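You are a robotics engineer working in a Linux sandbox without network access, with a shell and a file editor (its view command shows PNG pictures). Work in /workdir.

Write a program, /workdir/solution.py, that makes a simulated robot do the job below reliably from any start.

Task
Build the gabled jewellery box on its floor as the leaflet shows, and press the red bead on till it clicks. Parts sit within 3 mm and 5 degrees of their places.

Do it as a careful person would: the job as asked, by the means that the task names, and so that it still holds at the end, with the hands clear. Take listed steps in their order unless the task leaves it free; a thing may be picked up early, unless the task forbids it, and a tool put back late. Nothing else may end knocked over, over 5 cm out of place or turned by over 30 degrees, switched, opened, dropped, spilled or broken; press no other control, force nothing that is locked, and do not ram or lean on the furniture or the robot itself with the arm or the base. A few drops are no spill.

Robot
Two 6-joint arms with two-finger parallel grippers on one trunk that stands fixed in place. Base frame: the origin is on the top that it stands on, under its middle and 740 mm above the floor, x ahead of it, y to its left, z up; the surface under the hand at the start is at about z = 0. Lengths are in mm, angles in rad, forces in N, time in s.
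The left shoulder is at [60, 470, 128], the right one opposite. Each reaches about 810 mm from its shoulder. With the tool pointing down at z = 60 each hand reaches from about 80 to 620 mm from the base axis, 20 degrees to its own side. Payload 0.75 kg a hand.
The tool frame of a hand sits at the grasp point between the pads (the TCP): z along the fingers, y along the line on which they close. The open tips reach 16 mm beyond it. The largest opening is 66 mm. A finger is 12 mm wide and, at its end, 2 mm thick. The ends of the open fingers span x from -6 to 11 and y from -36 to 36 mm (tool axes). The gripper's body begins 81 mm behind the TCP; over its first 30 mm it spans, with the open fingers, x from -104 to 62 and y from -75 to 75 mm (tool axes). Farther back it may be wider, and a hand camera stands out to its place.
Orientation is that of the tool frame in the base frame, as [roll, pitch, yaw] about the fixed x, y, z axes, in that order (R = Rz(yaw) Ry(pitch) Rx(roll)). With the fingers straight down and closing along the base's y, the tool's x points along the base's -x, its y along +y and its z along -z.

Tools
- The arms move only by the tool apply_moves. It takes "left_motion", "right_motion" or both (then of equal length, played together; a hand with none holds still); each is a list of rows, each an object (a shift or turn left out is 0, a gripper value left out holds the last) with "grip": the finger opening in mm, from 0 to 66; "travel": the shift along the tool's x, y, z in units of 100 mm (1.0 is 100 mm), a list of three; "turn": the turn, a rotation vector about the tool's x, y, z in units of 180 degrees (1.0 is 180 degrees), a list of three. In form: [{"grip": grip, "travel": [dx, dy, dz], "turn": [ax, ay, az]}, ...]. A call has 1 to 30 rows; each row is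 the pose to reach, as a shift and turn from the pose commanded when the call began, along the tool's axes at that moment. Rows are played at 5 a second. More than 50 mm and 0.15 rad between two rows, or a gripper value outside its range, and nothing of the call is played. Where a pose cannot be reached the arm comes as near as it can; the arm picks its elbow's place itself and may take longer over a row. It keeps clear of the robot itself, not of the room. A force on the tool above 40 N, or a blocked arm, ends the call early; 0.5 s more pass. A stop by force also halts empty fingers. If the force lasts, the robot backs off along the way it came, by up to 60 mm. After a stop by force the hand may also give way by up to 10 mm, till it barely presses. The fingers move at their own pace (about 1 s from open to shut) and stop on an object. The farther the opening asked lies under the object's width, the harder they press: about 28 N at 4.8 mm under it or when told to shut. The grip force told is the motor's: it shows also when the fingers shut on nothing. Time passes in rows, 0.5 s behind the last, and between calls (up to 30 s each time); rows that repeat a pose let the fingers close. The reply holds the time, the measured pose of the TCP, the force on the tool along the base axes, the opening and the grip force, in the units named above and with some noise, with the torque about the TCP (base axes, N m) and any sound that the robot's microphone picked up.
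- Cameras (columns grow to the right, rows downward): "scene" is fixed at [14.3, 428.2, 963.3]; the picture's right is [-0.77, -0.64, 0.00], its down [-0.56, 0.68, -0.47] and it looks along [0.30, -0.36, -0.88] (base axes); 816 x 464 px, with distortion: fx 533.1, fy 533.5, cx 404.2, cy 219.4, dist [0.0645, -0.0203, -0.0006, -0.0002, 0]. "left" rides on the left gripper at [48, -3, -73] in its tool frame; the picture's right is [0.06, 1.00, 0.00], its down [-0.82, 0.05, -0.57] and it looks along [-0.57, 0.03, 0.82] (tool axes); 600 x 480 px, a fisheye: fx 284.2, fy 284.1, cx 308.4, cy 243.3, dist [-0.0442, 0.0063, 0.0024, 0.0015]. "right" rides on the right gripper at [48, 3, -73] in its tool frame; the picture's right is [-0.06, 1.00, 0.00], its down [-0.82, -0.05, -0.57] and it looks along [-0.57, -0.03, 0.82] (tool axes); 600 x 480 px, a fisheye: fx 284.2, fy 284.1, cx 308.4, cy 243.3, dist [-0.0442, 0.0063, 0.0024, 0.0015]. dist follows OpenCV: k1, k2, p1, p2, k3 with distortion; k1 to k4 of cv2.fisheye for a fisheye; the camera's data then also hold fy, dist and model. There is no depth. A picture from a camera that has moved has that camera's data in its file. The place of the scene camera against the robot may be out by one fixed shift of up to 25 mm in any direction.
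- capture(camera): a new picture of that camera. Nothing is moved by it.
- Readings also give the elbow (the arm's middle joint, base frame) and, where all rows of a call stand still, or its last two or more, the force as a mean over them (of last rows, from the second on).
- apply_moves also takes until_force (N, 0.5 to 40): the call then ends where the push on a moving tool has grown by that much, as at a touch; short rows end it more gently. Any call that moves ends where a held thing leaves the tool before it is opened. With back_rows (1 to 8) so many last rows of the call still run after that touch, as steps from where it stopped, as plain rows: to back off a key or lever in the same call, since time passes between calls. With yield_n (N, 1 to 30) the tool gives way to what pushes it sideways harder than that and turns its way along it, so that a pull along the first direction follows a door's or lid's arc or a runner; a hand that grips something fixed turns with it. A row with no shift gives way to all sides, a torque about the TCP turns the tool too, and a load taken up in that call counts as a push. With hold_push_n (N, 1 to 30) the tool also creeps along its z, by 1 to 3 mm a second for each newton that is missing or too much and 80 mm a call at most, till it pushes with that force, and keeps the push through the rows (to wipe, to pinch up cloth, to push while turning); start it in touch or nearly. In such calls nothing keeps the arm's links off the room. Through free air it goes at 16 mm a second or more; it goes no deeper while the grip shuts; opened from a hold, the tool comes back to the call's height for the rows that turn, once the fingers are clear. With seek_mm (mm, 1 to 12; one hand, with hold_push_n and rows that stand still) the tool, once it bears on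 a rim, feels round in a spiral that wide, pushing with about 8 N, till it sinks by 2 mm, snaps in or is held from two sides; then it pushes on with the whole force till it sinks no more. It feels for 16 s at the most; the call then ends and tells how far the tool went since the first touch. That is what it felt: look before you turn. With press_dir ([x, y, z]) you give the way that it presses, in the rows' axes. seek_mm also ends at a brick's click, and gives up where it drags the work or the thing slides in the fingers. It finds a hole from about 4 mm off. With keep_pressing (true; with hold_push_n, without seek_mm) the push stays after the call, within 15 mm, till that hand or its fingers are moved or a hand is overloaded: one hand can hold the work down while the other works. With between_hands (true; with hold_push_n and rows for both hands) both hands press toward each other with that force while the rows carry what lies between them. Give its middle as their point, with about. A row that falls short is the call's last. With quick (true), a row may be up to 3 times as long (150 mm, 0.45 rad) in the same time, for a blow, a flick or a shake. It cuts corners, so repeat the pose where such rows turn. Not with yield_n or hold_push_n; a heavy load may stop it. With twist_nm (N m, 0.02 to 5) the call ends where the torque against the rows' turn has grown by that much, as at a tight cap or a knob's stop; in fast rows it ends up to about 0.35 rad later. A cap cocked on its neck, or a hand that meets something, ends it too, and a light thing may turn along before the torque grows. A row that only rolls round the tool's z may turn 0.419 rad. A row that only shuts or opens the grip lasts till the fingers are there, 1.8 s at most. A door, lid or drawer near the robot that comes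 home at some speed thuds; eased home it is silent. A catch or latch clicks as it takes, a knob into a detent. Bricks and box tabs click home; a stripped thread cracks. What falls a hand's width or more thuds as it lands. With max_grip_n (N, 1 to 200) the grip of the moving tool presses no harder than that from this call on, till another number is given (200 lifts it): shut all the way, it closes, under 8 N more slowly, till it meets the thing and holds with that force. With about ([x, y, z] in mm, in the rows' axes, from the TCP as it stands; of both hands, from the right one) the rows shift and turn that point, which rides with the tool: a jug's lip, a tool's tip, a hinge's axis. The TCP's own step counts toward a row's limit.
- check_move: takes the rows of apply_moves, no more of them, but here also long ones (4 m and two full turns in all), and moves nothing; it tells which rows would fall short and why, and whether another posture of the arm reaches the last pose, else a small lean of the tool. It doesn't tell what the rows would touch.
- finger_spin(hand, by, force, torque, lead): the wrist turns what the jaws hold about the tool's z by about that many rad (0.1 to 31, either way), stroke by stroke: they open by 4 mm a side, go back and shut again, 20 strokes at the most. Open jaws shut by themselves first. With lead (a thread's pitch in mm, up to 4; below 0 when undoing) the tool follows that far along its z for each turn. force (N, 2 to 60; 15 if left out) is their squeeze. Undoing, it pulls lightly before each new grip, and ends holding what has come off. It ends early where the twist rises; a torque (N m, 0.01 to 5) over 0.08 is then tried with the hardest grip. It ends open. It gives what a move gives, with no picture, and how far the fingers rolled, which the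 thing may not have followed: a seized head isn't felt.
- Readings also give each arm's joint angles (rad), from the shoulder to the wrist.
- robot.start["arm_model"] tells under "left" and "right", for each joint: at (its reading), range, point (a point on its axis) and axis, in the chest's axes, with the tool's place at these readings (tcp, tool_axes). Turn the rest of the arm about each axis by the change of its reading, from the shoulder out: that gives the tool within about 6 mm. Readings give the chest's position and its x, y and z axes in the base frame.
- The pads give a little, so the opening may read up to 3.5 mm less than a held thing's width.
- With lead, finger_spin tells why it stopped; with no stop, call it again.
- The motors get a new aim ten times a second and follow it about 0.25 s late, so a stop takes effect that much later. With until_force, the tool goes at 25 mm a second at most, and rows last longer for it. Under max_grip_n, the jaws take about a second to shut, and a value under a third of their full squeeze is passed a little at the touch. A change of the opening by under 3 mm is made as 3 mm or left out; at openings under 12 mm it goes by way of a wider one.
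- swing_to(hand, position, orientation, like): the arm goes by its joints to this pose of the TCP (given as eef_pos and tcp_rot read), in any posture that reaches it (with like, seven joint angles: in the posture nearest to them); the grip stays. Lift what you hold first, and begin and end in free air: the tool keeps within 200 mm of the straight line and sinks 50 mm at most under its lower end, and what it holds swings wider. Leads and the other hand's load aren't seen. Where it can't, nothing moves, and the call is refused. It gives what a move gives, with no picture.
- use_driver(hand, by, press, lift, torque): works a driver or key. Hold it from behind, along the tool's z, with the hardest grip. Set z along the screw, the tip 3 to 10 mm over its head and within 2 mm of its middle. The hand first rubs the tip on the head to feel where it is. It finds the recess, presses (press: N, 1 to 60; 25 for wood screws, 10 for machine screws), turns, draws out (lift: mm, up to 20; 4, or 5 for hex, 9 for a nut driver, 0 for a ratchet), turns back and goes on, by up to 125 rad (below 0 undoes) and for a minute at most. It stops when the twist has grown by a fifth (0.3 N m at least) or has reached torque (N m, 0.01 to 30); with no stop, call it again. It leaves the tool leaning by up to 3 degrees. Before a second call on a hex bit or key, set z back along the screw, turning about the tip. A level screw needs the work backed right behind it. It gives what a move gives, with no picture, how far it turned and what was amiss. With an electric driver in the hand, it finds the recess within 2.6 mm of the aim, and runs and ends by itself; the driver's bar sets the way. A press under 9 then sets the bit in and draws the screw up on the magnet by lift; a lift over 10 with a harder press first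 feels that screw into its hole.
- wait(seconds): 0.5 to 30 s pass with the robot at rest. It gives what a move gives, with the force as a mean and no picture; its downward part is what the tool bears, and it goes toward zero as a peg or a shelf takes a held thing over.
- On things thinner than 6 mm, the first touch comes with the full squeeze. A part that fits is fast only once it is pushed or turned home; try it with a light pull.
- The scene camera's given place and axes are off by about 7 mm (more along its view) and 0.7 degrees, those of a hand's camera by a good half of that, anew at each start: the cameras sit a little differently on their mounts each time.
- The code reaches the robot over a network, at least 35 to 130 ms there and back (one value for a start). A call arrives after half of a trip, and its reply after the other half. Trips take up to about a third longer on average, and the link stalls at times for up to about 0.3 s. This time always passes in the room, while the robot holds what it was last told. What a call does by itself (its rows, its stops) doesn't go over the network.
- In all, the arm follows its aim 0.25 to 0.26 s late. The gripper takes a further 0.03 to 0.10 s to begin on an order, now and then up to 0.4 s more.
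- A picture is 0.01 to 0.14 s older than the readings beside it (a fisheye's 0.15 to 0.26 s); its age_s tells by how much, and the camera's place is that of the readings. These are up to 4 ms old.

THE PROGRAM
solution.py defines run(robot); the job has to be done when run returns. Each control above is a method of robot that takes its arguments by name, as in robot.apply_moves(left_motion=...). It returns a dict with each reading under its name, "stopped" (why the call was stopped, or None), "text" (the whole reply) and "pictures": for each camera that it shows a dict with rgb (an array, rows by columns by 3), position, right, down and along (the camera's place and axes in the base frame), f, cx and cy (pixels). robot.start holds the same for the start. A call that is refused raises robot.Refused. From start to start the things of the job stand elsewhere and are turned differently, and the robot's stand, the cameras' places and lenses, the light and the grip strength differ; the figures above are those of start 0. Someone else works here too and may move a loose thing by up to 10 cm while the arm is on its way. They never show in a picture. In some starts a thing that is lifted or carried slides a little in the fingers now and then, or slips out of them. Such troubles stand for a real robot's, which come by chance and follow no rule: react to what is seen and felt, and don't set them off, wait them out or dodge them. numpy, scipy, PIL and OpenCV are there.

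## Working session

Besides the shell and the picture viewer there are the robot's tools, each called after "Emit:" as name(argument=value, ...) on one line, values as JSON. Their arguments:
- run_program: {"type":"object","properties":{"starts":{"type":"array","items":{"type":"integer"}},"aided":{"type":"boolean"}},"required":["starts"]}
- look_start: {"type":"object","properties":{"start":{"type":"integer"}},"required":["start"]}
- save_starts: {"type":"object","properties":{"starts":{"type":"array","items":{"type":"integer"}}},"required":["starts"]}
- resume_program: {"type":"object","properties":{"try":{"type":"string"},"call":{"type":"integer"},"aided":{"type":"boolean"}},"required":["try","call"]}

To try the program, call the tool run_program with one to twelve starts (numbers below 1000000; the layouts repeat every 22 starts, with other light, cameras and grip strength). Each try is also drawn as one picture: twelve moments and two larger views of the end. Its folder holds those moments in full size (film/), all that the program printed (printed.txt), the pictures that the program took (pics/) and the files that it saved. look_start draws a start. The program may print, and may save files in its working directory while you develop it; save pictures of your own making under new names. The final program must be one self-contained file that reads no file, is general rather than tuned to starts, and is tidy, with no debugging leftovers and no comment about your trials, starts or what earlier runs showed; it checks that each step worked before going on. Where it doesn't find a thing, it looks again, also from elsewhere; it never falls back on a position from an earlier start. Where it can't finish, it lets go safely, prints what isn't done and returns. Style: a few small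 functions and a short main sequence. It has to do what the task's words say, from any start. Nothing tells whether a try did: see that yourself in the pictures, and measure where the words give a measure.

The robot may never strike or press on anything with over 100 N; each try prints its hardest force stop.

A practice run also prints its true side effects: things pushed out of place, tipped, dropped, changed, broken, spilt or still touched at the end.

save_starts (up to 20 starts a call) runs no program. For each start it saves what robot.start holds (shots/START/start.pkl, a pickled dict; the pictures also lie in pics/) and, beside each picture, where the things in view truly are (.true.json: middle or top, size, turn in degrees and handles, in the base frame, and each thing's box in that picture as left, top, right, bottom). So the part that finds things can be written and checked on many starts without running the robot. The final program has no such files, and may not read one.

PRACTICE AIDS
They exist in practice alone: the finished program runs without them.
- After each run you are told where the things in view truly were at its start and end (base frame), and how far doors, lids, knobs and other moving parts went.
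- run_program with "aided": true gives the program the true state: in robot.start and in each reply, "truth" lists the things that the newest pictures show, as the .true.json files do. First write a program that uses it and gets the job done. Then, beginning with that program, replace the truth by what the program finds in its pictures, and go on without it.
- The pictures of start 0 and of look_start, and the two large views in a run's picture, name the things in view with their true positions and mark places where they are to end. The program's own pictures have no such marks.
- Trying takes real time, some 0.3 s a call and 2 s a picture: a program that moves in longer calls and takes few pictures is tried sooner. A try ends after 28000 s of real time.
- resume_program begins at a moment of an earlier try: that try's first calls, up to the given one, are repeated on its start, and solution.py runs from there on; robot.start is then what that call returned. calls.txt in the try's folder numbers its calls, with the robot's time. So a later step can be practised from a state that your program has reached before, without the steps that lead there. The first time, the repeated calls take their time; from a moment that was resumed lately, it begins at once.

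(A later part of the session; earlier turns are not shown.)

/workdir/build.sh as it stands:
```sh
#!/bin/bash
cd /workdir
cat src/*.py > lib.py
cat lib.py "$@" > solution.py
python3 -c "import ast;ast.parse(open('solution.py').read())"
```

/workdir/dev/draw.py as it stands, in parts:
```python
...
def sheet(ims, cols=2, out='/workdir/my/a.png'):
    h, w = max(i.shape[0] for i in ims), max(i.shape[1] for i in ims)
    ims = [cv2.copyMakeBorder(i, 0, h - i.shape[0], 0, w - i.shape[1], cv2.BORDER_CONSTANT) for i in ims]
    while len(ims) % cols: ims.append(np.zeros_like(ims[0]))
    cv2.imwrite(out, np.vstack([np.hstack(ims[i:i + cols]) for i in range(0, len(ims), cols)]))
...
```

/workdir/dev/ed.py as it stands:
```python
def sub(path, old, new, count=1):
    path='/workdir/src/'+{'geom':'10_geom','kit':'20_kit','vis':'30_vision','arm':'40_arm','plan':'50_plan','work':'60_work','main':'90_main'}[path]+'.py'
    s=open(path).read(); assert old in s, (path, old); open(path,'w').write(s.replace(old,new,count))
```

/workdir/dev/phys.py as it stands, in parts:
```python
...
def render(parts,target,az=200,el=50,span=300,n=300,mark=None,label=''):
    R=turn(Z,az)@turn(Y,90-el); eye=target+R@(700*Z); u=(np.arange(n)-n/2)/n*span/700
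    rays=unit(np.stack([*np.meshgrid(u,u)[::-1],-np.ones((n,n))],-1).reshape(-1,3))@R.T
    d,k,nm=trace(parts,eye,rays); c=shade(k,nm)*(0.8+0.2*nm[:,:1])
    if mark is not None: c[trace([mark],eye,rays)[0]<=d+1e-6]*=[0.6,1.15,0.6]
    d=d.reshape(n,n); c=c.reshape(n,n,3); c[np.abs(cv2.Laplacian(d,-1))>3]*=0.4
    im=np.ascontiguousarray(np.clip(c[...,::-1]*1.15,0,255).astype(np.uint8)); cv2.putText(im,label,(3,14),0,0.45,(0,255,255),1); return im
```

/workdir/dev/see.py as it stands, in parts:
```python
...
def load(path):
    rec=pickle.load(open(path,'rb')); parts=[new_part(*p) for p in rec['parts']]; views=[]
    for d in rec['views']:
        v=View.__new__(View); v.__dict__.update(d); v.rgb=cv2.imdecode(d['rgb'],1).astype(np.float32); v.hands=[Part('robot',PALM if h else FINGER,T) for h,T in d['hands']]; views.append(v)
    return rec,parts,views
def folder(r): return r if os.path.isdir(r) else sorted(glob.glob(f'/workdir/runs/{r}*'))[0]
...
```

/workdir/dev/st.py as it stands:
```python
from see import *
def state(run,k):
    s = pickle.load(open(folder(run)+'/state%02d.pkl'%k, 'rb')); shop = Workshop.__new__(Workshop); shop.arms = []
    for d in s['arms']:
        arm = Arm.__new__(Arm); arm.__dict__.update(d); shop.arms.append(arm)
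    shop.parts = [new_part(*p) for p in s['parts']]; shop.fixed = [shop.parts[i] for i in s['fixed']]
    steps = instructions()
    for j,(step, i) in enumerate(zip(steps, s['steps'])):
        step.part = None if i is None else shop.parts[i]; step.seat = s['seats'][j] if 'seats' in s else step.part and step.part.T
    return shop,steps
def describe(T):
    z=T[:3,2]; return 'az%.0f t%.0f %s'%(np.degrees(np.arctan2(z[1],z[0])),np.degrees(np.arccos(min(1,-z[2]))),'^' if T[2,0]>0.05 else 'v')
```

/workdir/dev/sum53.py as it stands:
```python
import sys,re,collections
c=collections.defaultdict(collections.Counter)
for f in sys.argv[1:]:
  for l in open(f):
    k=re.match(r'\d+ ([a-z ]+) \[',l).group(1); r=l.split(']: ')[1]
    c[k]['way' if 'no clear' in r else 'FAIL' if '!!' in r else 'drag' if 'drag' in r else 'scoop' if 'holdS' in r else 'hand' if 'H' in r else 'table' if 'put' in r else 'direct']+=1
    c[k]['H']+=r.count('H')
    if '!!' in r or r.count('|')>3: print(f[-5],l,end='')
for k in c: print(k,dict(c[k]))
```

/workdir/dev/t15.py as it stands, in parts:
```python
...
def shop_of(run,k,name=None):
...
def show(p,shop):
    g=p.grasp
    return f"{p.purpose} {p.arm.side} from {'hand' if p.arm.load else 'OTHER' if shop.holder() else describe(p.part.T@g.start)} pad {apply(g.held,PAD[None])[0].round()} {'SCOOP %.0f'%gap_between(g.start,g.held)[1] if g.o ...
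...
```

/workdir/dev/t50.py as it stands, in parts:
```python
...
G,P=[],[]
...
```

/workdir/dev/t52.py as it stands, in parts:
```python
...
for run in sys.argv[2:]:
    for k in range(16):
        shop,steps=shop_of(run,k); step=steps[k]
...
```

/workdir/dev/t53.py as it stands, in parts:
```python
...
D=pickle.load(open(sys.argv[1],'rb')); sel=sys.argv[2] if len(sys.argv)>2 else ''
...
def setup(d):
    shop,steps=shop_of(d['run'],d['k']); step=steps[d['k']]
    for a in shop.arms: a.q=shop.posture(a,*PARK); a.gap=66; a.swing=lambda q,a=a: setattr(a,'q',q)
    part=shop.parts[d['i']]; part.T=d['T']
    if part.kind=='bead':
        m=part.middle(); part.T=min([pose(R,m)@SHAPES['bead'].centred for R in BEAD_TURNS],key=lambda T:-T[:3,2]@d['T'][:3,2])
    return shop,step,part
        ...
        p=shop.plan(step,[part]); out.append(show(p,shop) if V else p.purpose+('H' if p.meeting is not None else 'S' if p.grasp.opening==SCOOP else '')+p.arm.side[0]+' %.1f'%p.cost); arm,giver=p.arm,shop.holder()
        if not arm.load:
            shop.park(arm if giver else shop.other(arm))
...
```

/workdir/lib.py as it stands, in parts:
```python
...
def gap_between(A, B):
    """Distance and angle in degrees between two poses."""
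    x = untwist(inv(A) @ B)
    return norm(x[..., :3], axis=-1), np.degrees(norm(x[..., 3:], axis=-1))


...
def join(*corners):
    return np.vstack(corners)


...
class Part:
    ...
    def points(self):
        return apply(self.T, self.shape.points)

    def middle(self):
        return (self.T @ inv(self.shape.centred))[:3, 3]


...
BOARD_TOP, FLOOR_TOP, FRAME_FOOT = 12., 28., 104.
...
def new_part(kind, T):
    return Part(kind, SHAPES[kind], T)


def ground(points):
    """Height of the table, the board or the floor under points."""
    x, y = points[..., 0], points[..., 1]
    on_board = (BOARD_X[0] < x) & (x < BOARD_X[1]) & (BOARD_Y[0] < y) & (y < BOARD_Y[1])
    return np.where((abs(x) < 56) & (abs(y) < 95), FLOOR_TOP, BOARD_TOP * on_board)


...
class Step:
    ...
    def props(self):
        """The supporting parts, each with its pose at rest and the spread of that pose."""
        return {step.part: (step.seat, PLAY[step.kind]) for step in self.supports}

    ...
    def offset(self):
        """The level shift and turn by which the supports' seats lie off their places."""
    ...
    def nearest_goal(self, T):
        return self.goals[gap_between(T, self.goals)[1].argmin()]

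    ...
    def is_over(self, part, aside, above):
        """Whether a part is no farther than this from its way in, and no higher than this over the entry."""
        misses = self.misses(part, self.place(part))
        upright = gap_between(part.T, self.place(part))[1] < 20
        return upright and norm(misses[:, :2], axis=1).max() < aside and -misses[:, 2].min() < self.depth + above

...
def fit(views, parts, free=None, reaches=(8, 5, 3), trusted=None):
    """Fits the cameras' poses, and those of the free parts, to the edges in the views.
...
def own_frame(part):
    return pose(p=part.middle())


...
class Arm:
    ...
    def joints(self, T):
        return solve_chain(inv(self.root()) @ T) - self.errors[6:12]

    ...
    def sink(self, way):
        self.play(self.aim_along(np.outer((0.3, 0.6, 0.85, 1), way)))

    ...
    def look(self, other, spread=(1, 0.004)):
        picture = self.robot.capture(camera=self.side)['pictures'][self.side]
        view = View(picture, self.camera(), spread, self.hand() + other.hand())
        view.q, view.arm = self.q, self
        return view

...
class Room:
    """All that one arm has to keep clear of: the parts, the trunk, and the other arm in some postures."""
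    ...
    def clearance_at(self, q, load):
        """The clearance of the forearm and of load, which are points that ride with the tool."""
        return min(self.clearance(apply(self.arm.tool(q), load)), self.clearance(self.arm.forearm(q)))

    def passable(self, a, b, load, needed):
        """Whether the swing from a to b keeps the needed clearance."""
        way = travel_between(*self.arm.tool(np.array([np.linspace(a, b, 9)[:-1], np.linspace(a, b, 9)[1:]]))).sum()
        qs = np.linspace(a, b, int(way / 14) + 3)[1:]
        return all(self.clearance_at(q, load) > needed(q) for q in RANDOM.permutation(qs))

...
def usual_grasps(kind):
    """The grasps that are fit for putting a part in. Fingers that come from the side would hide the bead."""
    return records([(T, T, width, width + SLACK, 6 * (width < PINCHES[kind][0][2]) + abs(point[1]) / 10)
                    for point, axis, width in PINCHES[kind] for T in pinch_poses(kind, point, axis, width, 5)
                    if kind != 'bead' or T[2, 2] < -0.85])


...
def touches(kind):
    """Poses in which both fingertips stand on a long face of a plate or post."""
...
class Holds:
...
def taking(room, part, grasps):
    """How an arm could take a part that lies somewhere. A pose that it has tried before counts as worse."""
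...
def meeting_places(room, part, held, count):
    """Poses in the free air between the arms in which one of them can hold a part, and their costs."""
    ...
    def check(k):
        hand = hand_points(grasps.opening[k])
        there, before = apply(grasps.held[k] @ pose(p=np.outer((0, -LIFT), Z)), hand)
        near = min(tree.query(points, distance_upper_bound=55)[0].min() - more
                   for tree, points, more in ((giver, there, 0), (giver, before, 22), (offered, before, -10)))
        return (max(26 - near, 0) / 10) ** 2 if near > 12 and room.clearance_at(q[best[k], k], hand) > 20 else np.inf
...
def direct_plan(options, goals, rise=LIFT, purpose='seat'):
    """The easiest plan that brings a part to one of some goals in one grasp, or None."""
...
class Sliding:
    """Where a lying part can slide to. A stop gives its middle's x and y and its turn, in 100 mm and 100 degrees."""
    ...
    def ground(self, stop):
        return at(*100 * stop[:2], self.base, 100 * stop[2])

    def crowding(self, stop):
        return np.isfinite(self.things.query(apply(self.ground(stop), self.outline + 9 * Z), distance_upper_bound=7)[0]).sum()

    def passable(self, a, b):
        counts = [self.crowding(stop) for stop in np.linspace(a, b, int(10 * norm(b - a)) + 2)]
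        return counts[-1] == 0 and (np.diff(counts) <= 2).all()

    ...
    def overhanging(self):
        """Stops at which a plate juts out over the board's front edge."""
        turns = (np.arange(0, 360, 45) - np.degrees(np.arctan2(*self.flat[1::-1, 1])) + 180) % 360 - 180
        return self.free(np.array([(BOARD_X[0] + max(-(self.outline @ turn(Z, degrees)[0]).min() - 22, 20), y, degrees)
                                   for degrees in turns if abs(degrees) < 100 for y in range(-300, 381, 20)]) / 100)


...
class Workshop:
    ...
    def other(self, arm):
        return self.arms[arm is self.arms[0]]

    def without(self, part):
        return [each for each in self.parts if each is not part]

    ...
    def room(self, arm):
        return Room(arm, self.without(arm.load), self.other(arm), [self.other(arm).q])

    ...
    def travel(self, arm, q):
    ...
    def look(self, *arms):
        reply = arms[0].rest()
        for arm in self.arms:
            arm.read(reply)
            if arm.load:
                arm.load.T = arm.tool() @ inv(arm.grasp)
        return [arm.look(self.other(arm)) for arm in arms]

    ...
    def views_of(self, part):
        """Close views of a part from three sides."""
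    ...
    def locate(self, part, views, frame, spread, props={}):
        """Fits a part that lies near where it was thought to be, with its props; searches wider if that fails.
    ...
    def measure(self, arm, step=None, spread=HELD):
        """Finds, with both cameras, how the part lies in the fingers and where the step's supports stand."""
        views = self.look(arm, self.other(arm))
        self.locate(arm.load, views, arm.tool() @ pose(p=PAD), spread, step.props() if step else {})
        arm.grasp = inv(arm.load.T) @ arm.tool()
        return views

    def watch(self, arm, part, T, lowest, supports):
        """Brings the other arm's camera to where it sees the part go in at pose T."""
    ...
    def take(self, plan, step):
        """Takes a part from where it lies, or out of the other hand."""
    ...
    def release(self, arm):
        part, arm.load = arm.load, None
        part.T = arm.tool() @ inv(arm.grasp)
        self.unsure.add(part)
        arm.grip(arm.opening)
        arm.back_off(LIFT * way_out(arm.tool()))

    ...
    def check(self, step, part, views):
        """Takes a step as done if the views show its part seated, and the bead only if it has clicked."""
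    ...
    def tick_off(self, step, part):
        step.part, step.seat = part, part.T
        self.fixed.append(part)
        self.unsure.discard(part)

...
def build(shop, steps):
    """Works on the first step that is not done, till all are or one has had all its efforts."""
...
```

```bash
cd /workdir/dev; export OMP_NUM_THREADS=1; cat > t61.py <<'EOF'
"""roof offsets against the board alone"""
from t15 import *
import glob
for run in sys.argv[2:]:
    files=sorted(glob.glob(folder(run)+'/v*.pkl'))[-4:]; _,steps=shop_of(run,16); print(run)
    for f in files:
        rec,parts,views=load(f); fixed=[parts[i] for i in rec['fixed']]; bead=parts[rec['part']]
        for v in views: v.T=v.expected
        roof=fixed[11:]+[bead]; G=[s.nearest_goal(p.T) for s,p in zip(steps[9:],roof)]
        mode=sys.argv[1]
        use=range(len(roof)) if 'a' in mode else (5,6)
        q=fit(views,parts,{roof[i]:(roof[i].T,(2,2,0.5 if i<6 else 2,0.01,0.02,0.02)) for i in use},(8,5,3),fixed[:2] if 'b' in mode else fixed[:10])
        print('  ',f[-7:-4],len(views),' | '.join('%s %4.1f %4.1f'%(roof[i].kind[:4],*(roof[i].middle()-new_part(roof[i].kind,G[i]).middle())[:2]) for i in use),['%.1f'%gap_between(v.T,v.expected)[0] for v in views])
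EOF
python t61.py ab 047_start3{3,5,6,7,8,9} 047_start4{0,1}; python t61.py b 047_start3{3,5,6,7,8,9} 047_start4{0,1}
```

```text
047_start33
   215 2 fram  1.2  0.4 | gabl  0.7  0.2 | gabl  1.6 -0.3 | pane  2.3  0.3 | pane  0.5  0.0 | beam  2.1 -0.5 | bead  2.3 -1.8 ['0.3', '0.4']
   216 2 fram  1.0  0.3 | gabl  0.7  0.2 | gabl  1.6 -0.3 | pane  1.9  0.1 | pane  0.4  0.0 | beam  1.8 -0.9 | bead  1.8 -1.1 ['0.4', '0.4']
   217 3 fram  1.1  0.1 | gabl  0.7  0.2 | gabl  1.6 -0.3 | pane  1.8  0.5 | pane  0.4  0.3 | beam  1.9 -1.0 | bead  2.2 -1.0 ['0.3', '0.2', '0.4']
   218 1 fram  0.9  0.3 | gabl  0.7  0.2 | gabl  1.6 -0.3 | pane  1.5 -0.0 | pane  0.3 -0.1 | beam  1.7 -0.9 | bead  1.7 -1.0 ['0.2']
047_start35
   175 2 fram -0.5 -0.1 | gabl -0.9 -0.6 | gabl -1.3 -0.6 | pane  0.4 -0.2 | pane -1.3  0.3 | beam -1.2  0.7 | bead -1.2  0.4 ['0.3', '0.2']
   176 2 fram -0.6 -0.6 | gabl -0.9 -0.6 | gabl -1.3 -0.6 | pane  0.2 -0.5 | pane -1.4 -0.1 | beam -1.3  0.6 | bead -1.4  0.4 ['0.2', '0.3']
   177 3 fram -0.5 -0.6 | gabl -0.9 -0.6 | gabl -1.3 -0.6 | pane  0.2 -0.4 | pane -1.3  0.0 | beam -1.2  0.2 | bead -1.4 -0.1 ['0.6', '0.3', '0.6']
   178 1 fram -0.6 -0.5 | gabl -0.9 -0.6 | gabl -1.3 -0.6 | pane  0.2 -0.7 | pane -1.3 -0.1 | beam -1.1  0.1 | bead -0.9 -0.2 ['0.5']
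047_start36
   167 2 fram  0.3  0.0 | gabl -0.1 -1.2 | gabl -0.4 -1.2 | pane  0.7 -0.3 | pane -0.5 -0.8 | beam -0.4 -1.8 | bead -0.8 -1.0 ['0.7', '0.3']
   168 2 fram  0.4  0.1 | gabl -0.1 -1.2 | gabl -0.4 -1.2 | pane  0.9 -0.4 | pane -0.4 -0.9 | beam -0.4 -1.4 | bead -1.2 -1.6 ['0.9', '0.5']
   169 3 fram  0.2 -0.6 | gabl -0.1 -1.2 | gabl -0.3 -1.2 | pane  0.9 -0.6 | pane -0.5 -1.1 | beam -0.5 -1.7 | bead -0.7 -1.7 ['0.4', '0.4', '0.1']
   170 1 fram  0.2 -0.5 | gabl -0.1 -1.2 | gabl -0.3 -1.2 | pane  1.0 -0.7 | pane -0.6 -1.1 | beam -0.7 -1.5 | bead -0.7 -1.7 ['0.2']
047_start37
   176 2 fram -0.4 -0.2 | gabl -1.2 -0.3 | gabl -0.1 -0.3 | pane  0.1 -0.3 | pane -1.2 -0.1 | beam -1.2  1.0 | bead -0.3 -0.2 ['0.5', '0.3']
   177 2 fram -0.7 -0.1 | gabl -1.2 -0.3 | gabl -0.1 -0.3 | pane  0.0 -0.0 | pane -1.2 -0.1 | beam -1.3  0.2 | bead -0.6 -0.2 ['0.4', '0.3']
   178 3 fram -0.8 -0.4 | gabl -1.2 -0.3 | gabl -0.1 -0.3 | pane -0.1 -0.3 | pane -1.6 -0.5 | beam -1.5 -0.0 | bead -1.0 -0.5 ['0.2', '0.5', '0.3']
   179 1 fram -1.0 -0.4 | gabl -1.2 -0.3 | gabl -0.1 -0.3 | pane -0.2 -0.6 | pane -1.7 -0.8 | beam -1.7 -0.3 | bead -1.5 -0.5 ['0.4']
047_start38
   154 2 fram -0.1 -0.1 | gabl  0.2 -0.1 | gabl -1.6  0.8 | pane  0.7 -1.2 | pane -0.8 -0.2 | beam  0.0 -0.9 | bead  1.4 -1.8 ['0.4', '0.6']
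   155 2 fram  0.1 -0.2 | gabl  0.2 -0.1 | gabl -1.6  0.8 | pane  0.7 -1.2 | pane -0.7 -0.0 | beam  0.1 -1.1 | bead -0.0 -1.6 ['0.7', '0.5']
   156 3 fram  0.3 -0.3 | gabl  0.2 -0.1 | gabl -1.6  0.8 | pane  0.7 -1.7 | pane -0.5 -0.4 | beam  0.4 -1.1 | bead -0.4 -0.6 ['0.4', '0.4', '0.5']
   157 1 fram  0.0  0.4 | gabl  0.2 -0.1 | gabl -1.6  0.8 | pane  1.1 -1.2 | pane -0.7 -0.3 | beam  0.2 -0.4 | bead  0.6 -0.5 ['0.6']
047_start39
   167 2 fram -0.0  0.1 | gabl -1.0  0.0 | gabl -0.8 -0.0 | pane  0.6  0.2 | pane -0.9  0.4 | beam -0.8 -0.5 | bead  1.0 -1.9 ['0.6', '0.7']
   168 2 fram  0.1  0.3 | gabl -1.0  0.0 | gabl -0.8 -0.0 | pane  0.6  0.1 | pane -0.8  0.1 | beam -0.7 -0.3 | bead  0.4 -1.2 ['0.8', '0.9']
   169 3 fram  0.2  0.2 | gabl -1.0  0.0 | gabl -0.8 -0.0 | pane  0.7  0.2 | pane -0.7  0.1 | beam -0.6 -0.3 | bead -0.7 -0.4 ['0.4', '0.3', '0.6']
   170 1 fram  0.0  0.2 | gabl -1.0  0.0 | gabl -0.8 -0.0 | pane  0.7  0.0 | pane -0.8 -0.1 | beam -0.6 -0.5 | bead -0.5 -0.5 ['0.4']
047_start40
   172 2 fram  0.3 -0.3 | gabl  0.2 -0.7 | gabl -0.9 -0.4 | pane  1.0 -1.2 | pane -0.5 -0.4 | beam  0.9 -0.8 | bead  1.6  0.4 ['0.4', '0.5']
   173 2 fram  0.4 -0.4 | gabl  0.2 -0.7 | gabl -0.9 -0.4 | pane  1.2 -1.2 | pane -0.4 -0.4 | beam  1.1 -0.7 | bead  0.4 -0.5 ['0.3', '0.3']
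   174 3 fram  0.4 -0.7 | gabl  0.2 -0.7 | gabl -0.9 -0.4 | pane  1.1 -1.2 | pane -0.4 -0.8 | beam  1.1 -1.1 | bead  0.8 -0.7 ['0.3', '0.3', '0.3']
   175 1 fram  0.2 -0.4 | gabl  0.2 -0.7 | gabl -0.9 -0.4 | pane  1.0 -1.6 | pane -0.5 -0.9 | beam  0.9 -0.9 | bead  0.9 -0.8 ['0.3']
047_start41
   178 2 fram -0.5 -1.6 | gabl -1.5 -1.2 | gabl -0.7 -1.2 | pane  0.0 -2.3 | pane -1.4 -1.4 | beam -0.8 -1.6 | bead -0.6 -2.1 ['0.6', '0.5']
   179 2 fram -0.6 -1.2 | gabl -1.5 -1.2 | gabl -0.7 -1.2 | pane  0.1 -2.1 | pane -1.2 -0.9 | beam -0.9 -1.4 | bead -1.5 -0.9 ['0.7', '0.5']
   180 3 fram -0.6 -1.4 | gabl -1.5 -1.2 | gabl -0.7 -1.2 | pane  0.1 -2.1 | pane -1.4 -1.1 | beam -0.9 -1.5 | bead -1.6 -1.7 ['0.5', '0.6', '0.6']
   181 1 fram -1.0 -1.2 | gabl -1.5 -1.2 | gabl -0.7 -1.2 | pane -0.0 -2.2 | pane -1.6 -1.1 | beam -1.1 -1.6 | bead -1.1 -1.7 ['0.3']
047_start33
   215 2 beam  2.2 -0.6 | bead  2.4 -1.7 ['0.1', '0.4']
   216 2 beam  1.9 -0.8 | bead  2.0 -1.2 ['0.3', '0.4']
   217 3 beam  2.0 -0.9 | bead  1.8 -1.0 ['0.3', '0.2', '0.4']
   218 1 beam  1.8 -1.0 | bead  1.8 -1.0 ['0.1']
047_start35
   175 2 beam -1.3  0.8 | bead -1.2  0.7 ['0.4', '0.4']
   176 2 beam -1.4  0.6 | bead -1.5  0.4 ['0.3', '0.5']
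   177 3 beam -1.2  0.2 | bead -1.4 -0.0 ['0.5', '0.5', '0.5']
   178 1 beam -0.9 -0.0 | bead -0.7 -0.2 ['0.2']
047_start36
   167 2 beam -0.1 -1.5 | bead -0.6 -0.9 ['0.6', '0.2']
   168 2 beam -0.0 -1.2 | bead -0.1 -1.4 ['0.9', '0.4']
   169 3 beam -0.4 -1.5 | bead -0.6 -1.7 ['0.1', '0.4', '0.4']
   170 1 beam -0.4 -1.6 | bead -0.5 -1.7 ['0.1']
047_start37
   176 2 beam -1.2  1.1 | bead -0.6  0.1 ['0.2', '0.5']
   177 2 beam -1.1  0.2 | bead -0.5 -0.2 ['0.7', '0.3']
   178 3 beam -1.6 -0.0 | bead -1.1 -0.4 ['0.2', '0.7', '0.3']
   179 1 beam -1.9 -0.4 | bead -1.7 -0.6 ['0.1']
047_start38
   154 2 beam  0.1 -1.0 | bead  1.5 -2.0 ['0.3', '0.5']
   155 2 beam  0.3 -1.7 | bead  0.1 -1.1 ['0.8', '0.3']
   156 3 beam  0.5 -1.1 | bead -0.3 -0.7 ['0.6', '0.4', '0.5']
   157 1 beam  0.3 -0.7 | bead  0.7 -0.7 ['0.3']
047_start39
   167 2 beam -0.7 -0.3 | bead  1.0 -2.0 ['0.5', '0.7']
   168 2 beam -0.6 -0.5 | bead  0.5 -1.1 ['0.7', '0.6']
   169 3 beam -0.6 -0.4 | bead -0.8 -0.4 ['0.4', '0.4', '0.5']
   170 1 beam -0.5 -0.5 | bead -0.4 -0.4 ['0.2']
047_start40
   172 2 beam  1.1 -0.5 | bead  1.6  0.3 ['0.2', '0.1']
   173 2 beam  1.2 -0.5 | bead  0.5 -0.5 ['0.3', '0.1']
   174 3 beam  1.1 -1.1 | bead  0.9 -0.7 ['0.3', '0.4', '0.3']
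   175 1 beam  1.0 -1.0 | bead  1.1 -0.9 ['0.2']
047_start41
   178 2 beam -0.8 -1.8 | bead -0.7 -2.3 ['0.5', '0.3']
   179 2 beam -0.7 -1.9 | bead -1.1 -1.0 ['0.8', '0.4']
   180 3 beam -1.0 -1.5 | bead -1.7 -1.7 ['0.5', '0.6', '0.5']
   181 1 beam -1.1 -1.8 | bead -1.0 -1.7 ['0.2']
```

```bash
cd /workdir; SKIP="xxx" W=170 dev/lg 047_start39 8 8 | head -40; grep -B6 -A1 "TROUBLE.*held thing left" runs/046_start1/log.txt | cut -c1-200; grep -l "held thing left" runs/*/log.txt
```

```text
449 STEP 8 insert
451 grip r 66 gap 65.5 moved [-0.8 0.2 1.5][0.0 0.2 -0.2]
463 v084 INSPECT q0.76 [27.1 -187.1 37.9] up [0.00 0.00 1.00] gain [42426] cpu 181
463 PLAN seat insert right from [27 -187 38] az82 t5 pad [0 0 42]  -> [0 0 54] az90 t5 cost 0.16 cpu 181
464 grip r 19.0 gap 19.0 moved [1.1 -0.2 0.4][0.1 0.1 0.1]
467 v085 q0.92 d0.0/0.4  0.87/0.6
468 slide r miss [-1.6 0.9 0.0][0.0 0.3 0.2] F [-0 2 2] gap 19.0
469 slide r miss [0.2 0.6 0.2][-0.1 0.2 0.0] F [-0 1 2] gap 19.0
470 grip r 0 gap 6.0 moved [0.0 -0.5 -1.0][-0.0 -0.0 0.1]
471 >> apply_moves stopped in row 4 (right hand): the held thing left the tool; the commanded pose is now the measured one right joints allow a turn about the tool's z of
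471 TROUBLE Trouble('stopped in row 4 (right hand): the held thing left the tool; the commanded pose is now the  moved <- play <- follow <- slide <- back_off <- take <- c
472 grip r 0 gap 0.0 moved [0.0 0.0 0.0][0.0 0.0 0.0]
474 grip l 66 gap 66.0 moved [-0.1 0.0 -0.0][-0.0 0.0 0.0]
497 grip r 66 gap 65.8 moved [-0.9 0.1 0.2][0.0 0.3 -0.3]
519 found 86 insert[26 -188 38][0.0 0.0 1.0] missing [] cpu 218
520 grip r 66 gap 65.8 moved [0.3 -0.1 3.2][0.0 -0.5 0.1]
531 v087 INSPECT q0.78 [26.1 -187.7 38.0] up [-0.00 -0.00 1.00] gain [42803] cpu 230
531 PLAN seat insert right from [26 -188 38] az23 t0 pad [0 0 42]  -> [0 0 54] az0 t0 cost 0.19 cpu 230
532 grip r 19.0 gap 18.7 moved [1.4 0.1 -0.3][0.1 -0.1 -0.1]
535 v088 q0.96 d0.1/0.5  0.91/0.4
536 slide r miss [-0.7 -0.5 0.4][0.0 -0.0 0.1] F [1 0 2] gap 18.7
537 slide r miss [-0.0 0.4 -0.1][-0.1 -0.1 -0.1] F [1 -0 2] gap 18.7
538 grip r 0 gap 6.0 moved [-0.1 0.1 -1.1][-0.0 -0.0 -0.0]
539 slide r miss [-0.8 1.0 0.3][0.2 0.4 -0.2] F [-0 -0 -3] gap 6.0
543 watch [119 207 187] az-120 t65
546 v089 q0.88 d0.5/0.3 [-0.6 1.6 29.4][0.3 0.0 -0.0] 0.89/0.4 0.73/0.4
550 v090 q0.85 d0.3/0.1 [-1.5 3.7 12.9][0.2 -0.1 -0.2] 0.87/0.6 0.73/0.5
554 v091 q0.84 d0.1/0.1 [0.8 0.2 9.7][0.1 -0.2 -0.3] 0.85/0.5 0.74/0.6
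558 v092 q0.84 d0.2/0.1 [-1.1 -0.7 3.4][-0.1 -0.1 -0.4] 0.82/0.5 0.76/0.6
562 v093 q0.83 d0.2/0.1 [-0.0 -0.2 5.5][0.2 -0.2 -0.4] 0.81/0.5 0.76/0.6
563 sink [-0.0 -0.0 -10.5] F [2 2 2]
566 v094 q0.85 d0.3/0.1 [0.1 -0.4 -4.4][0.3 -0.3 -0.4] 0.83/0.4 0.77/0.6
567 sink [-0.1 0.3 -8.0] F [2 2 2]
570 v095 q0.86 d0.2/0.1 [0.1 -0.8 -12.1][0.3 -0.3 -0.3] 0.80/0.4 0.81/0.5
571 sink [-0.1 0.5 -16.0] F [1 2 2]
574 v096 q0.88 d0.6/0.2 [0.0 -0.7 -25.5][0.8 -0.4 -0.3] 0.80/0.9 0.81/1.0
575 sink [-0.0 0.4 -16.0] F [1 2 2]
578 v097 q0.78 d0.4/0.3 [0.2 -0.7 -40.9][0.5 -0.5 -0.6] 0.69/0.5 0.72/0.6
579 sink [-0.2 0.4 -16.0] F [0 -0 2]
582 v098 q0.75 d0.3/0.1 [0.7 -0.5 -57.2][0.5 -0.5 -0.9] 0.76/0.3 0.73/0.6
 758  1081   v099 insert q0.95 d0.7/0.1  0.90/0.4
 759  1083     slide r miss [1.0 0.5 -0.0][0.3 -0.1 0.1] F [1 -0 3] gap 19.2
 760  1084     slide r miss [-0.2 -0.9 0.4][-0.2 -0.1 -0.2] F [1 -0 2] gap 19.2
 761  1085     grip r 0 gap 5.9 moved [0.2 0.1 -0.9][-0.0 -0.3 0.3]
 762  1086     slide r miss [-3.1 -0.3 1.2][0.0 0.3 -0.1] F [-0 0 -4] gap 5.9
 764  1089    >> swing_to stopped (right hand): the held thing left the tool; the commanded pose is now the measured one stopped (right hand): the held thing left the tool; the commanded pose is now t
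 764  1089 TROUBLE Trouble('stopped (right hand): the held thing left the tool; the commanded pose is now the measured  moved <- swing <- travel <- put_in <- carry_out [-90 560 270] [38 -166 151]
 765  1089     grip r 0 gap 0.0 moved [-0.0 0.0 -0.0][-0.1 -0.0 -0.0]
runs/017_start13/log.txt
runs/026_start13/log.txt
runs/030_start1/log.txt
runs/030_start2/log.txt
runs/039_start0/log.txt
runs/042_start24/log.txt
runs/043_start4/log.txt
runs/046_start1/log.txt
runs/047_start39/log.txt
```

```bash
cd /workdir; export OMP_NUM_THREADS=1; cat > dev/e1.py <<'EOF'
from ed import sub
sub('work', """AT_REST = (4, 4, 1.5, 0.03, 0.03, 0.08)
""", """AT_REST = (4, 4, 1.5, 0.03, 0.03, 0.08)
SEATED = (2, 2, 3, 0.03, 0.03, 0.05)
""")
sub('work', "own_frame(part), (2, 2, 3, 0.03, 0.03, 0.05), step.props())", "own_frame(part), SEATED, step.props())")
sub('work', """        self.fixed, self.unsure = self.parts[:2], set()
""", """        self.fixed = self.landmarks = self.parts[:2]
        self.unsure = set()
""")
sub('work', "trusted=self.fixed)", "trusted=self.landmarks)", 2)
sub('work', "[wide:], self.fixed)[0]", "[wide:], self.landmarks)[0]")
sub('work', "(5, 3), self.fixed)", "(5, 3), self.landmarks)")
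sub('work', """    def tick_off(self, step, part):
        step.part, step.seat = part, part.T
        self.fixed.append(part)
        self.unsure.discard(part)
""", """    def tick_off(self, step, part):
        step.part, step.seat = part, part.T
        self.fixed.append(part)
        self.unsure.discard(part)

    def centre(self, arm, step):
        \"\"\"Shifts the bead that an arm holds, and the roof under it, till it stands over the middle of the floor.\"\"\"
        self.watch(arm, step.part, step.part.T, step.part.T, step.props())
        for _ in range(6):
            self.measure(arm, step)
            miss = (step.supports[0].goals[0] - step.supports[0].part.T)[:3, 3]
            if norm(miss[:2]) < 0.7:
                break
            arm.sink(miss)

    def true_up(self, step):
        \"\"\"Pressing can shift the roof as far as the play of all its joints adds up; if so, this brings it back.\"\"\"
        bead, self.landmarks = step.part, self.parts[:2]
        views = self.views_of(bead)
        for _ in range(3):
            self.locate(bead, views, own_frame(bead), SEATED, step.props())
            options = [taking(Room(arm, self.without(bead)), bead, usual_grasps('bead')) for arm in self.arms]
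            plan = norm(step.offset()[:2, 3]) > 1.5 and direct_plan(options, bead.T[None])
            if not plan:
                break
            self.take(plan, step)
            try:
                self.centre(plan.arm, step)
            finally:
                self.release(plan.arm)
            views = self.look(*self.arms)
""")
sub('main', """        build(shop, steps)
    except""", """        build(shop, steps)
        shop.true_up(steps[-1])
    except""")
sub('plan', """        self.things, self.base, self.start = room.things, part.points()[:, 2].min(), np.r_[part.middle()[:2], 0] / 100
""", """        self.things, self.start = room.things, np.r_[part.middle()[:2], 0] / 100
        self.base = max(part.points()[:, 2].min(), min(ground(part.points()).max(), BOARD_TOP))
""")
EOF
cd dev; python e1.py; cd ..; ./build.sh; cd dev; cat phys.py | head -60
cat > t62.py <<'EOF'
from t15 import *
shop,steps=shop_of('046_start8',7,'act0753.pkl'); step=steps[7]
part=[p for p in shop.parts if p.kind=='short wall' and p not in shop.fixed][0]
print(part.middle(), show(shop.plan(step,[part]),shop))
EOF
ls ../runs/046_start8/act07*; python t62.py
```

```text
"""my own rigid-body model of the kit, for resting poses of dropped parts"""
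from t15 import *
import mujoco
SOLIDS={'board':board_solids(),'post':post_solids(),'frame':frame_solids(),'long wall':wall_solids(75)[:1],'short wall':wall_solids(36)[:1],'gable':gable_solids(),'panel':panel_solids()[:2],'insert':insert_solids(),'beam':beam_solids(),'bead':bead_solids(),
        'leaflet':[('paper', join(block((0, 150), 212, (0,)), block((150,), 212, (268,))))]}
def _xml(parts,free):
    assets,bodies=[],[]
    for kind,solids in SOLIDS.items():
        for i,(m,c) in enumerate(solids):
            if m!='dark': assets.append(f'<mesh name="{kind}{i}" vertex="{" ".join("%.5f"%v for v in (c/1000).ravel())}"/>')
    for p in parts:
        q=Rotation.from_matrix(p.T[:3,:3]).as_quat()[[3,0,1,2]]
        g=''.join(f'<geom type="mesh" mesh="{p.kind}{i}"/>' for i,(m,c) in enumerate(SOLIDS[p.kind]) if m!='dark')
        bodies.append(f'<body pos="{" ".join(map(str,p.T[:3,3]/1000))}" quat="{" ".join(map(str,q))}">{"<freejoint/>" if p in free else ""}{g}</body>')
    return f'<mujoco><option timestep="0.001" cone="elliptic"/><default><geom density="600" friction="0.5 0.005 0.0005" condim="4" solref="0.004 1"/></default><asset>{"".join(assets)}</asset><worldbody><geom type="plane" size="2 2 1"/>{"".join(bodies)}</worldbody></mujoco>'
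def fall(parts,part,v=np.zeros(3),w=np.zeros(3),seconds=2):
    m=mujoco.MjModel.from_xml_string(_xml(parts,[part])); d=mujoco.MjData(m); d.qvel[:3]=v/1000; d.qvel[3:6]=w
    mujoco.mj_step(m,d,int(seconds*1000))
    return pose(Rotation.from_quat(d.qpos[[4,5,6,3]]).as_matrix(),d.qpos[:3]*1000)
def render(parts,target,az=200,el=50,span=300,n=300,mark=None,label=''):
    R=turn(Z,az)@turn(Y,90-el); eye=target+R@(700*Z); u=(np.arange(n)-n/2)/n*span/700
    rays=unit(np.stack([*np.meshgrid(u,u)[::-1],-np.ones((n,n))],-1).reshape(-1,3))@R.T
    d,k,nm=trace(parts,eye,rays); c=shade(k,nm)*(0.8+0.2*nm[:,:1])
    if mark is not None: c[trace([mark],eye,rays)[0]<=d+1e-6]*=[0.6,1.15,0.6]
    d=d.reshape(n,n); c=c.reshape(n,n,3); c[np.abs(cv2.Laplacian(d,-1))>3]*=0.4
    im=np.ascontiguousarray(np.clip(c[...,::-1]*1.15,0,255).astype(np.uint8)); cv2.putText(im,label,(3,14),0,0.45,(0,255,255),1); return im
../runs/046_start8/act0753.pkl
../runs/046_start8/act0766.pkl
../runs/046_start8/act0780.pkl
../runs/046_start8/act0791.pklTraceback (most recent call last):
  File "/workdir/dev/t62.py", line 4, in <module>
    print(part.middle(), show(shop.plan(step,[part]),shop))
                              ~~~~~~~~~^^^^^^^^^^^^^
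  File "/workdir/lib.py", line 2126, in plan
    raise Lost(parts[0], 'is out of reach')
lib.Lost: the short wall is out of reach
```

```bash
cd /workdir/dev; export OMP_NUM_THREADS=1; cat > t62.py <<'EOF'
from phys import *
shop,steps=shop_of('046_start8',7,'act0753.pkl'); step=steps[7]
part=[p for p in shop.parts if p.kind=='short wall' and p not in shop.fixed][0]
rooms=[Room(a,shop.without(part)) for a in shop.arms]
s=Sliding(rooms[0],part); print(s.base, s.start, s.crowding(s.start))
ends=s.overhanging(); print(np.array(ends[:8]), [s.passable(s.start,e) for e in ends[:8]])
opts=[taking(r,part,touches(part.kind)) for r in rooms]
print([(np.isfinite(o.costs).sum(), sum(o.check(k)<np.inf for k in np.flatnonzero(np.isfinite(o.costs)))) for o in opts])
sheet([render(shop.parts,part.middle(),az,el,400,400,part) for az,el in ((180,89),(200,30),(270,30))],3)
EOF
python t62.py
```

```text
12.0 [-1.9  -1.53  0.  ] 0
[[-1.45 -0.2   0.15]
 [-1.45 -0.2  -0.75]
 [-1.45  0.    0.15]
 [-1.35  0.   -0.3 ]
 [-1.37  0.    0.6 ]
 [-1.45  0.   -0.75]
 [-1.45  0.2   0.15]
 [-1.35  0.2  -0.3 ]] [np.False_, np.False_, np.False_, np.False_, np.False_, np.False_, np.False_, np.False_]
[(np.int64(2), np.int64(1)), (np.int64(40), np.int64(39))]
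```

View /workdir/my/a.png

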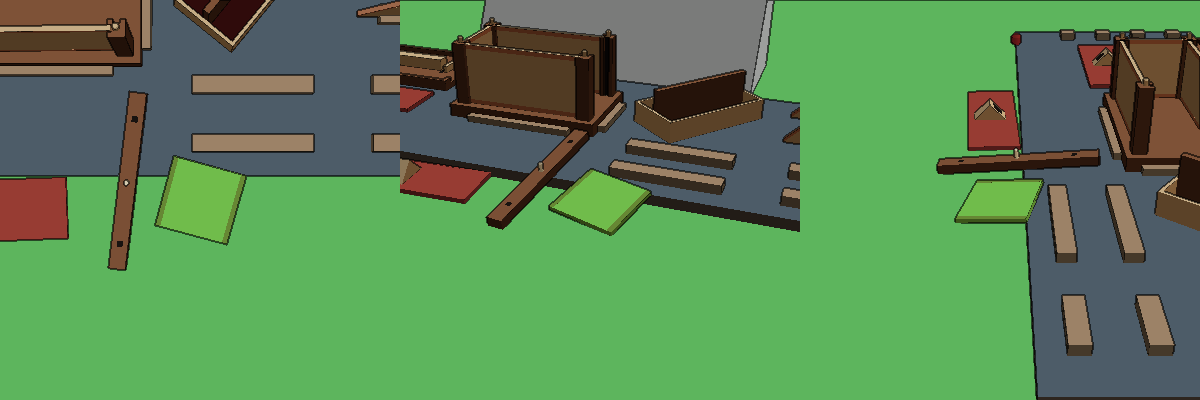

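```bash
cd /workdir/dev; export OMP_NUM_THREADS=1; sed -e 's/for k in range(16):/for k in (4,5,6,7,10,11):/' t52.py > t52p.py
(python t52p.py 3 047_start3{3,5,6,7} 044_start{27,30} && timeout 500 python t53.py drops3.pkl > /tmp/r3.txt) &
(python t52p.py 4 047_start{38,39,40,41} 044_start{28,31} && timeout 500 python t53.py drops4.pkl > /tmp/r4.txt) &
sleep 570; wc -l /tmp/r3.txt /tmp/r4.txt
```

```text
108
108
   4 /tmp/r3.txt
  64 /tmp/r4.txt
  68 totalTraceback (most recent call last):
  File "/workdir/dev/t53.py", line 39, in <module>
    else: shop.travel(arm,arm.joints(meeting_places(shop.room(arm),part,arm.grasp,40)[0][0]@arm.grasp))
                                     ~~~~~~~~~~~~~~~~~~~~~~~~~~~~~~~~~~~~~~~~~~~~~~~~~~~^^^
IndexError: index 0 is out of bounds for axis 0 with size 0
```

```bash
cd /workdir/dev; export OMP_NUM_THREADS=1; cat /tmp/r3.txt; python sum53.py /tmp/r4.txt; cat > t62.py <<'EOF'
import sys; sys.argv=['x','drops3.pkl']
from t53 import *
shop,step,part=setup(D[4]); print(part.kind,part.middle(),part.T[2,:3])
for j in range(3):
    p=shop.plan(step,[part]); print(show(p,shop)); arm=p.arm
    room=Room(arm,shop.without(part),shop.other(arm),[shop.other(arm).q])
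    print([len(meeting_places(room,part,p.grasp.held,n)[0]) for n in (40,40,40,100,250)])
EOF
python t62.py
```

```text
0 long wall [ -81. -201.   26.] up [ 1. -0. -0.]: holdSr 6.4 | seatHl 0.9 6s
1 long wall [  48. -134.   48.] up [0.8 0.2 0.6]: holdr 2.1 | seatHl 0.8 9s
2 long wall [ -20. -133.   62.] up [ 0.7 -0.1  0.7]: seatr 0.5 1s
3 long wall [-42.  -0.  66.] up [ 0. -0.  1.]: seatl 0.0 1s
4 9 short wall [ 1. 15. 31.] up [-1. -0. -0.]: (the short wall is out of reach) | (the short wall is out of reach) | (the short wall is out of reach) | !! 1s
4 17 gable [ -34. -279.   15.] up [ 1. -0.  0.]: holdr 3.3 | holdHl 2.5 | holdHr 1.9 | holdHl 2.6 | seatHr 2.9 30s
4 29 short wall [ -69. -104.   48.] up [ 0. -1. -0.]: holdr 0.0 | holdHl 1.5 | holdHr 1.2 | holdHl 0.2 | holdHr 0.2 | seatr 1.0 38s
4 33 gable [  25. -142.   14.] up [-1. -0. -0.]: holdr 3.5 | holdHl 2.1 | holdHr 2.3 | holdHl 1.7 | holdHr 2.2 | holdHl 1.6 | seatHr 5.3 37s
4 37 long wall [105. -60.  21.] up [-1.   0.1 -0.2]: (the long wall is out of reach) | (the long wall is out of reach) | (the long wall is out of reach) | !! 2s
4 44 short wall [  5. 148.  27.] up [-1.  -0.1  0.1]: (the short wall is out of reach) | (the short wall is out of reach) | (the short wall is out of reach) | !! 5s
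long wall {'scoop': 6, 'H': 13, 'direct': 10, 'drag': 3, 'hand': 4, 'FAIL': 1}
short wall {'scoop': 8, 'H': 26, 'direct': 4, 'drag': 4, 'FAIL': 2, 'hand': 3, 'way': 1}
gable {'hand': 18, 'H': 32}
long wall [ -77.35 -172.97   25.51] [-1. -0.  0.]
hold right from az9 t64 v pad [ 0. 70.  5.] SCOOP 26  c4.78
[2, 3, 0, 24, 106]
hold right from az9 t64 v pad [ 0. 70.  5.] SCOOP 26  c4.78
[0, 2, 0, 26, 124]
hold right from az9 t64 v pad [ 0. 70.  5.] SCOOP 26  c4.78
[0, 3, 5, 26, 114]
```

```bash
cd /workdir; export OMP_NUM_THREADS=1; cat > dev/e1.py <<'EOF'
from ed import sub
sub('plan', """    free = [k for k in np.argsort(costs)[:count] if costs[k] < np.inf and room.clearance_at(q[k], points) > 25]
    return places[free], costs[free]""", """    free = (k for k in np.argsort(costs) if costs[k] < np.inf and room.clearance_at(q[k], points) > 25)
    best = list(itertools.islice(free, count))
    return places[best], costs[best]""")
sub('plan', "giving.grasp.held, 250)", "giving.grasp.held, 200)")
sub('work', """        if not step.is_over(part, 4, 0):
            places = meeting_places(self.room(arm), part, arm.grasp, 40)[0]
            self.travel(arm, arm.joints(places[0] @ arm.grasp))
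""", """        if not step.is_over(part, 4, 0):
            for place in meeting_places(self.room(arm), part, arm.grasp, 1)[0]:
                self.travel(arm, arm.joints(place @ arm.grasp))
""")
EOF
cd dev; python e1.py; cd ..; ./build.sh; cd dev; sed -i 's/arm.grasp,40)/arm.grasp,1)/' t53.py; pkill -f t53.py
sed -e 's/^        if not arm.load:$/        if p.purpose!="drag": break\n        if not arm.load:/' t53.py > t53q.py
(timeout 560 python t53q.py drops3.pkl > /tmp/r3.txt) &
(timeout 560 python t53q.py drops4.pkl > /tmp/r4.txt) &
wait; wc -l /tmp/r3.txt /tmp/r4.txt; python sum53.py /tmp/r3.txt /tmp/r4.txt | cut -c1-130
```

```text
  108 /tmp/r3.txt
  108 /tmp/r4.txt
  216 total
3 28 short wall [  -8. -233.   15.] up [-1.  0.  0.]: (the short wall is out of reach) | (the short wall is out of reach) | (the s
3 29 short wall [  -1. -249.   15.] up [-1.  0. -0.]: (the short wall is out of reach) | (the short wall is out of reach) | (the s
3 37 long wall [78. -1. 29.] up [-1.  0. -0.]: (the long wall is out of reach) | (the long wall is out of reach) | (the long wall 
3 62 short wall [  -8. -249.   15.] up [-1.  0.  0.]: (the short wall is out of reach) | (the short wall is out of reach) | (the s
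3 98 short wall [ 29. 167.  31.] up [ 1.  -0.1  0.2]: (the short wall is out of reach) | (the short wall is out of reach) | (the s
3 100 short wall [  65. -153.   31.] up [ 0.9  0.4 -0.1]: (the short wall is out of reach) | (the short wall is out of reach) | (t
4 9 short wall [ 1. 15. 31.] up [-1. -0. -0.]: (the short wall is out of reach) | (the short wall is out of reach) | (the short wa
4 37 long wall [105. -60.  21.] up [-1.   0.1 -0.2]: (the long wall is out of reach) | (the long wall is out of reach) | (the long
4 44 short wall [  5. 148.  27.] up [-1.  -0.1  0.1]: (the short wall is out of reach) | (the short wall is out of reach) | (the s
4 73 long wall [114. -34.  15.] up [ 1. -0.  0.]: (the long wall is out of reach) | (the long wall is out of reach) | (the long wa
4 77 long wall [-116.  -18.   15.] up [ 1.  0. -0.]: (the long wall is out of reach) | (the long wall is out of reach) | (the long
4 81 short wall [ 8. -9. 62.] up [-0.4 -0.9  0. ]: (the short wall is out of reach) | (the short wall is out of reach) | (the shor
4 101 short wall [ -31. -261.   21.] up [-1.   0.  -0.1]: (the short wall is out of reach) | (the short wall is out of reach) | (t
long wall {'scoop': 28, 'H': 0, 'direct': 36, 'FAIL': 4, 'drag': 4}
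short wall {'scoop': 36, 'H': 0, 'direct': 20, 'FAIL': 9, 'drag': 7}
gable {'direct': 63, 'H': 0, 'scoop': 8, 'drag': 1}
```

```bash
cd /workdir/dev; export OMP_NUM_THREADS=1; cat t54.py; python t54.py 3:28,29,37,62,98,100 4:37,44,73,77,81,101
```

```text
"""pictures of modelled drops: t54.py FILE:i,j FILE:k"""
from phys import *
ims=[]
for a in sys.argv[1:]:
    f,ns=a.split(':'); D=pickle.load(open(f'drops{f}.pkl','rb'))
    for n in eval('['+ns+']'):
        d=D[n]; shop,steps=shop_of(d['run'],d['k']); part=shop.parts[d['i']]; part.T=d['T']
        ims.append(render(shop.parts,part.middle(),az=190,el=62,span=330,n=260,mark=part,label=f'{f}:{n} {part.kind}'))
sheet(ims,6)
```

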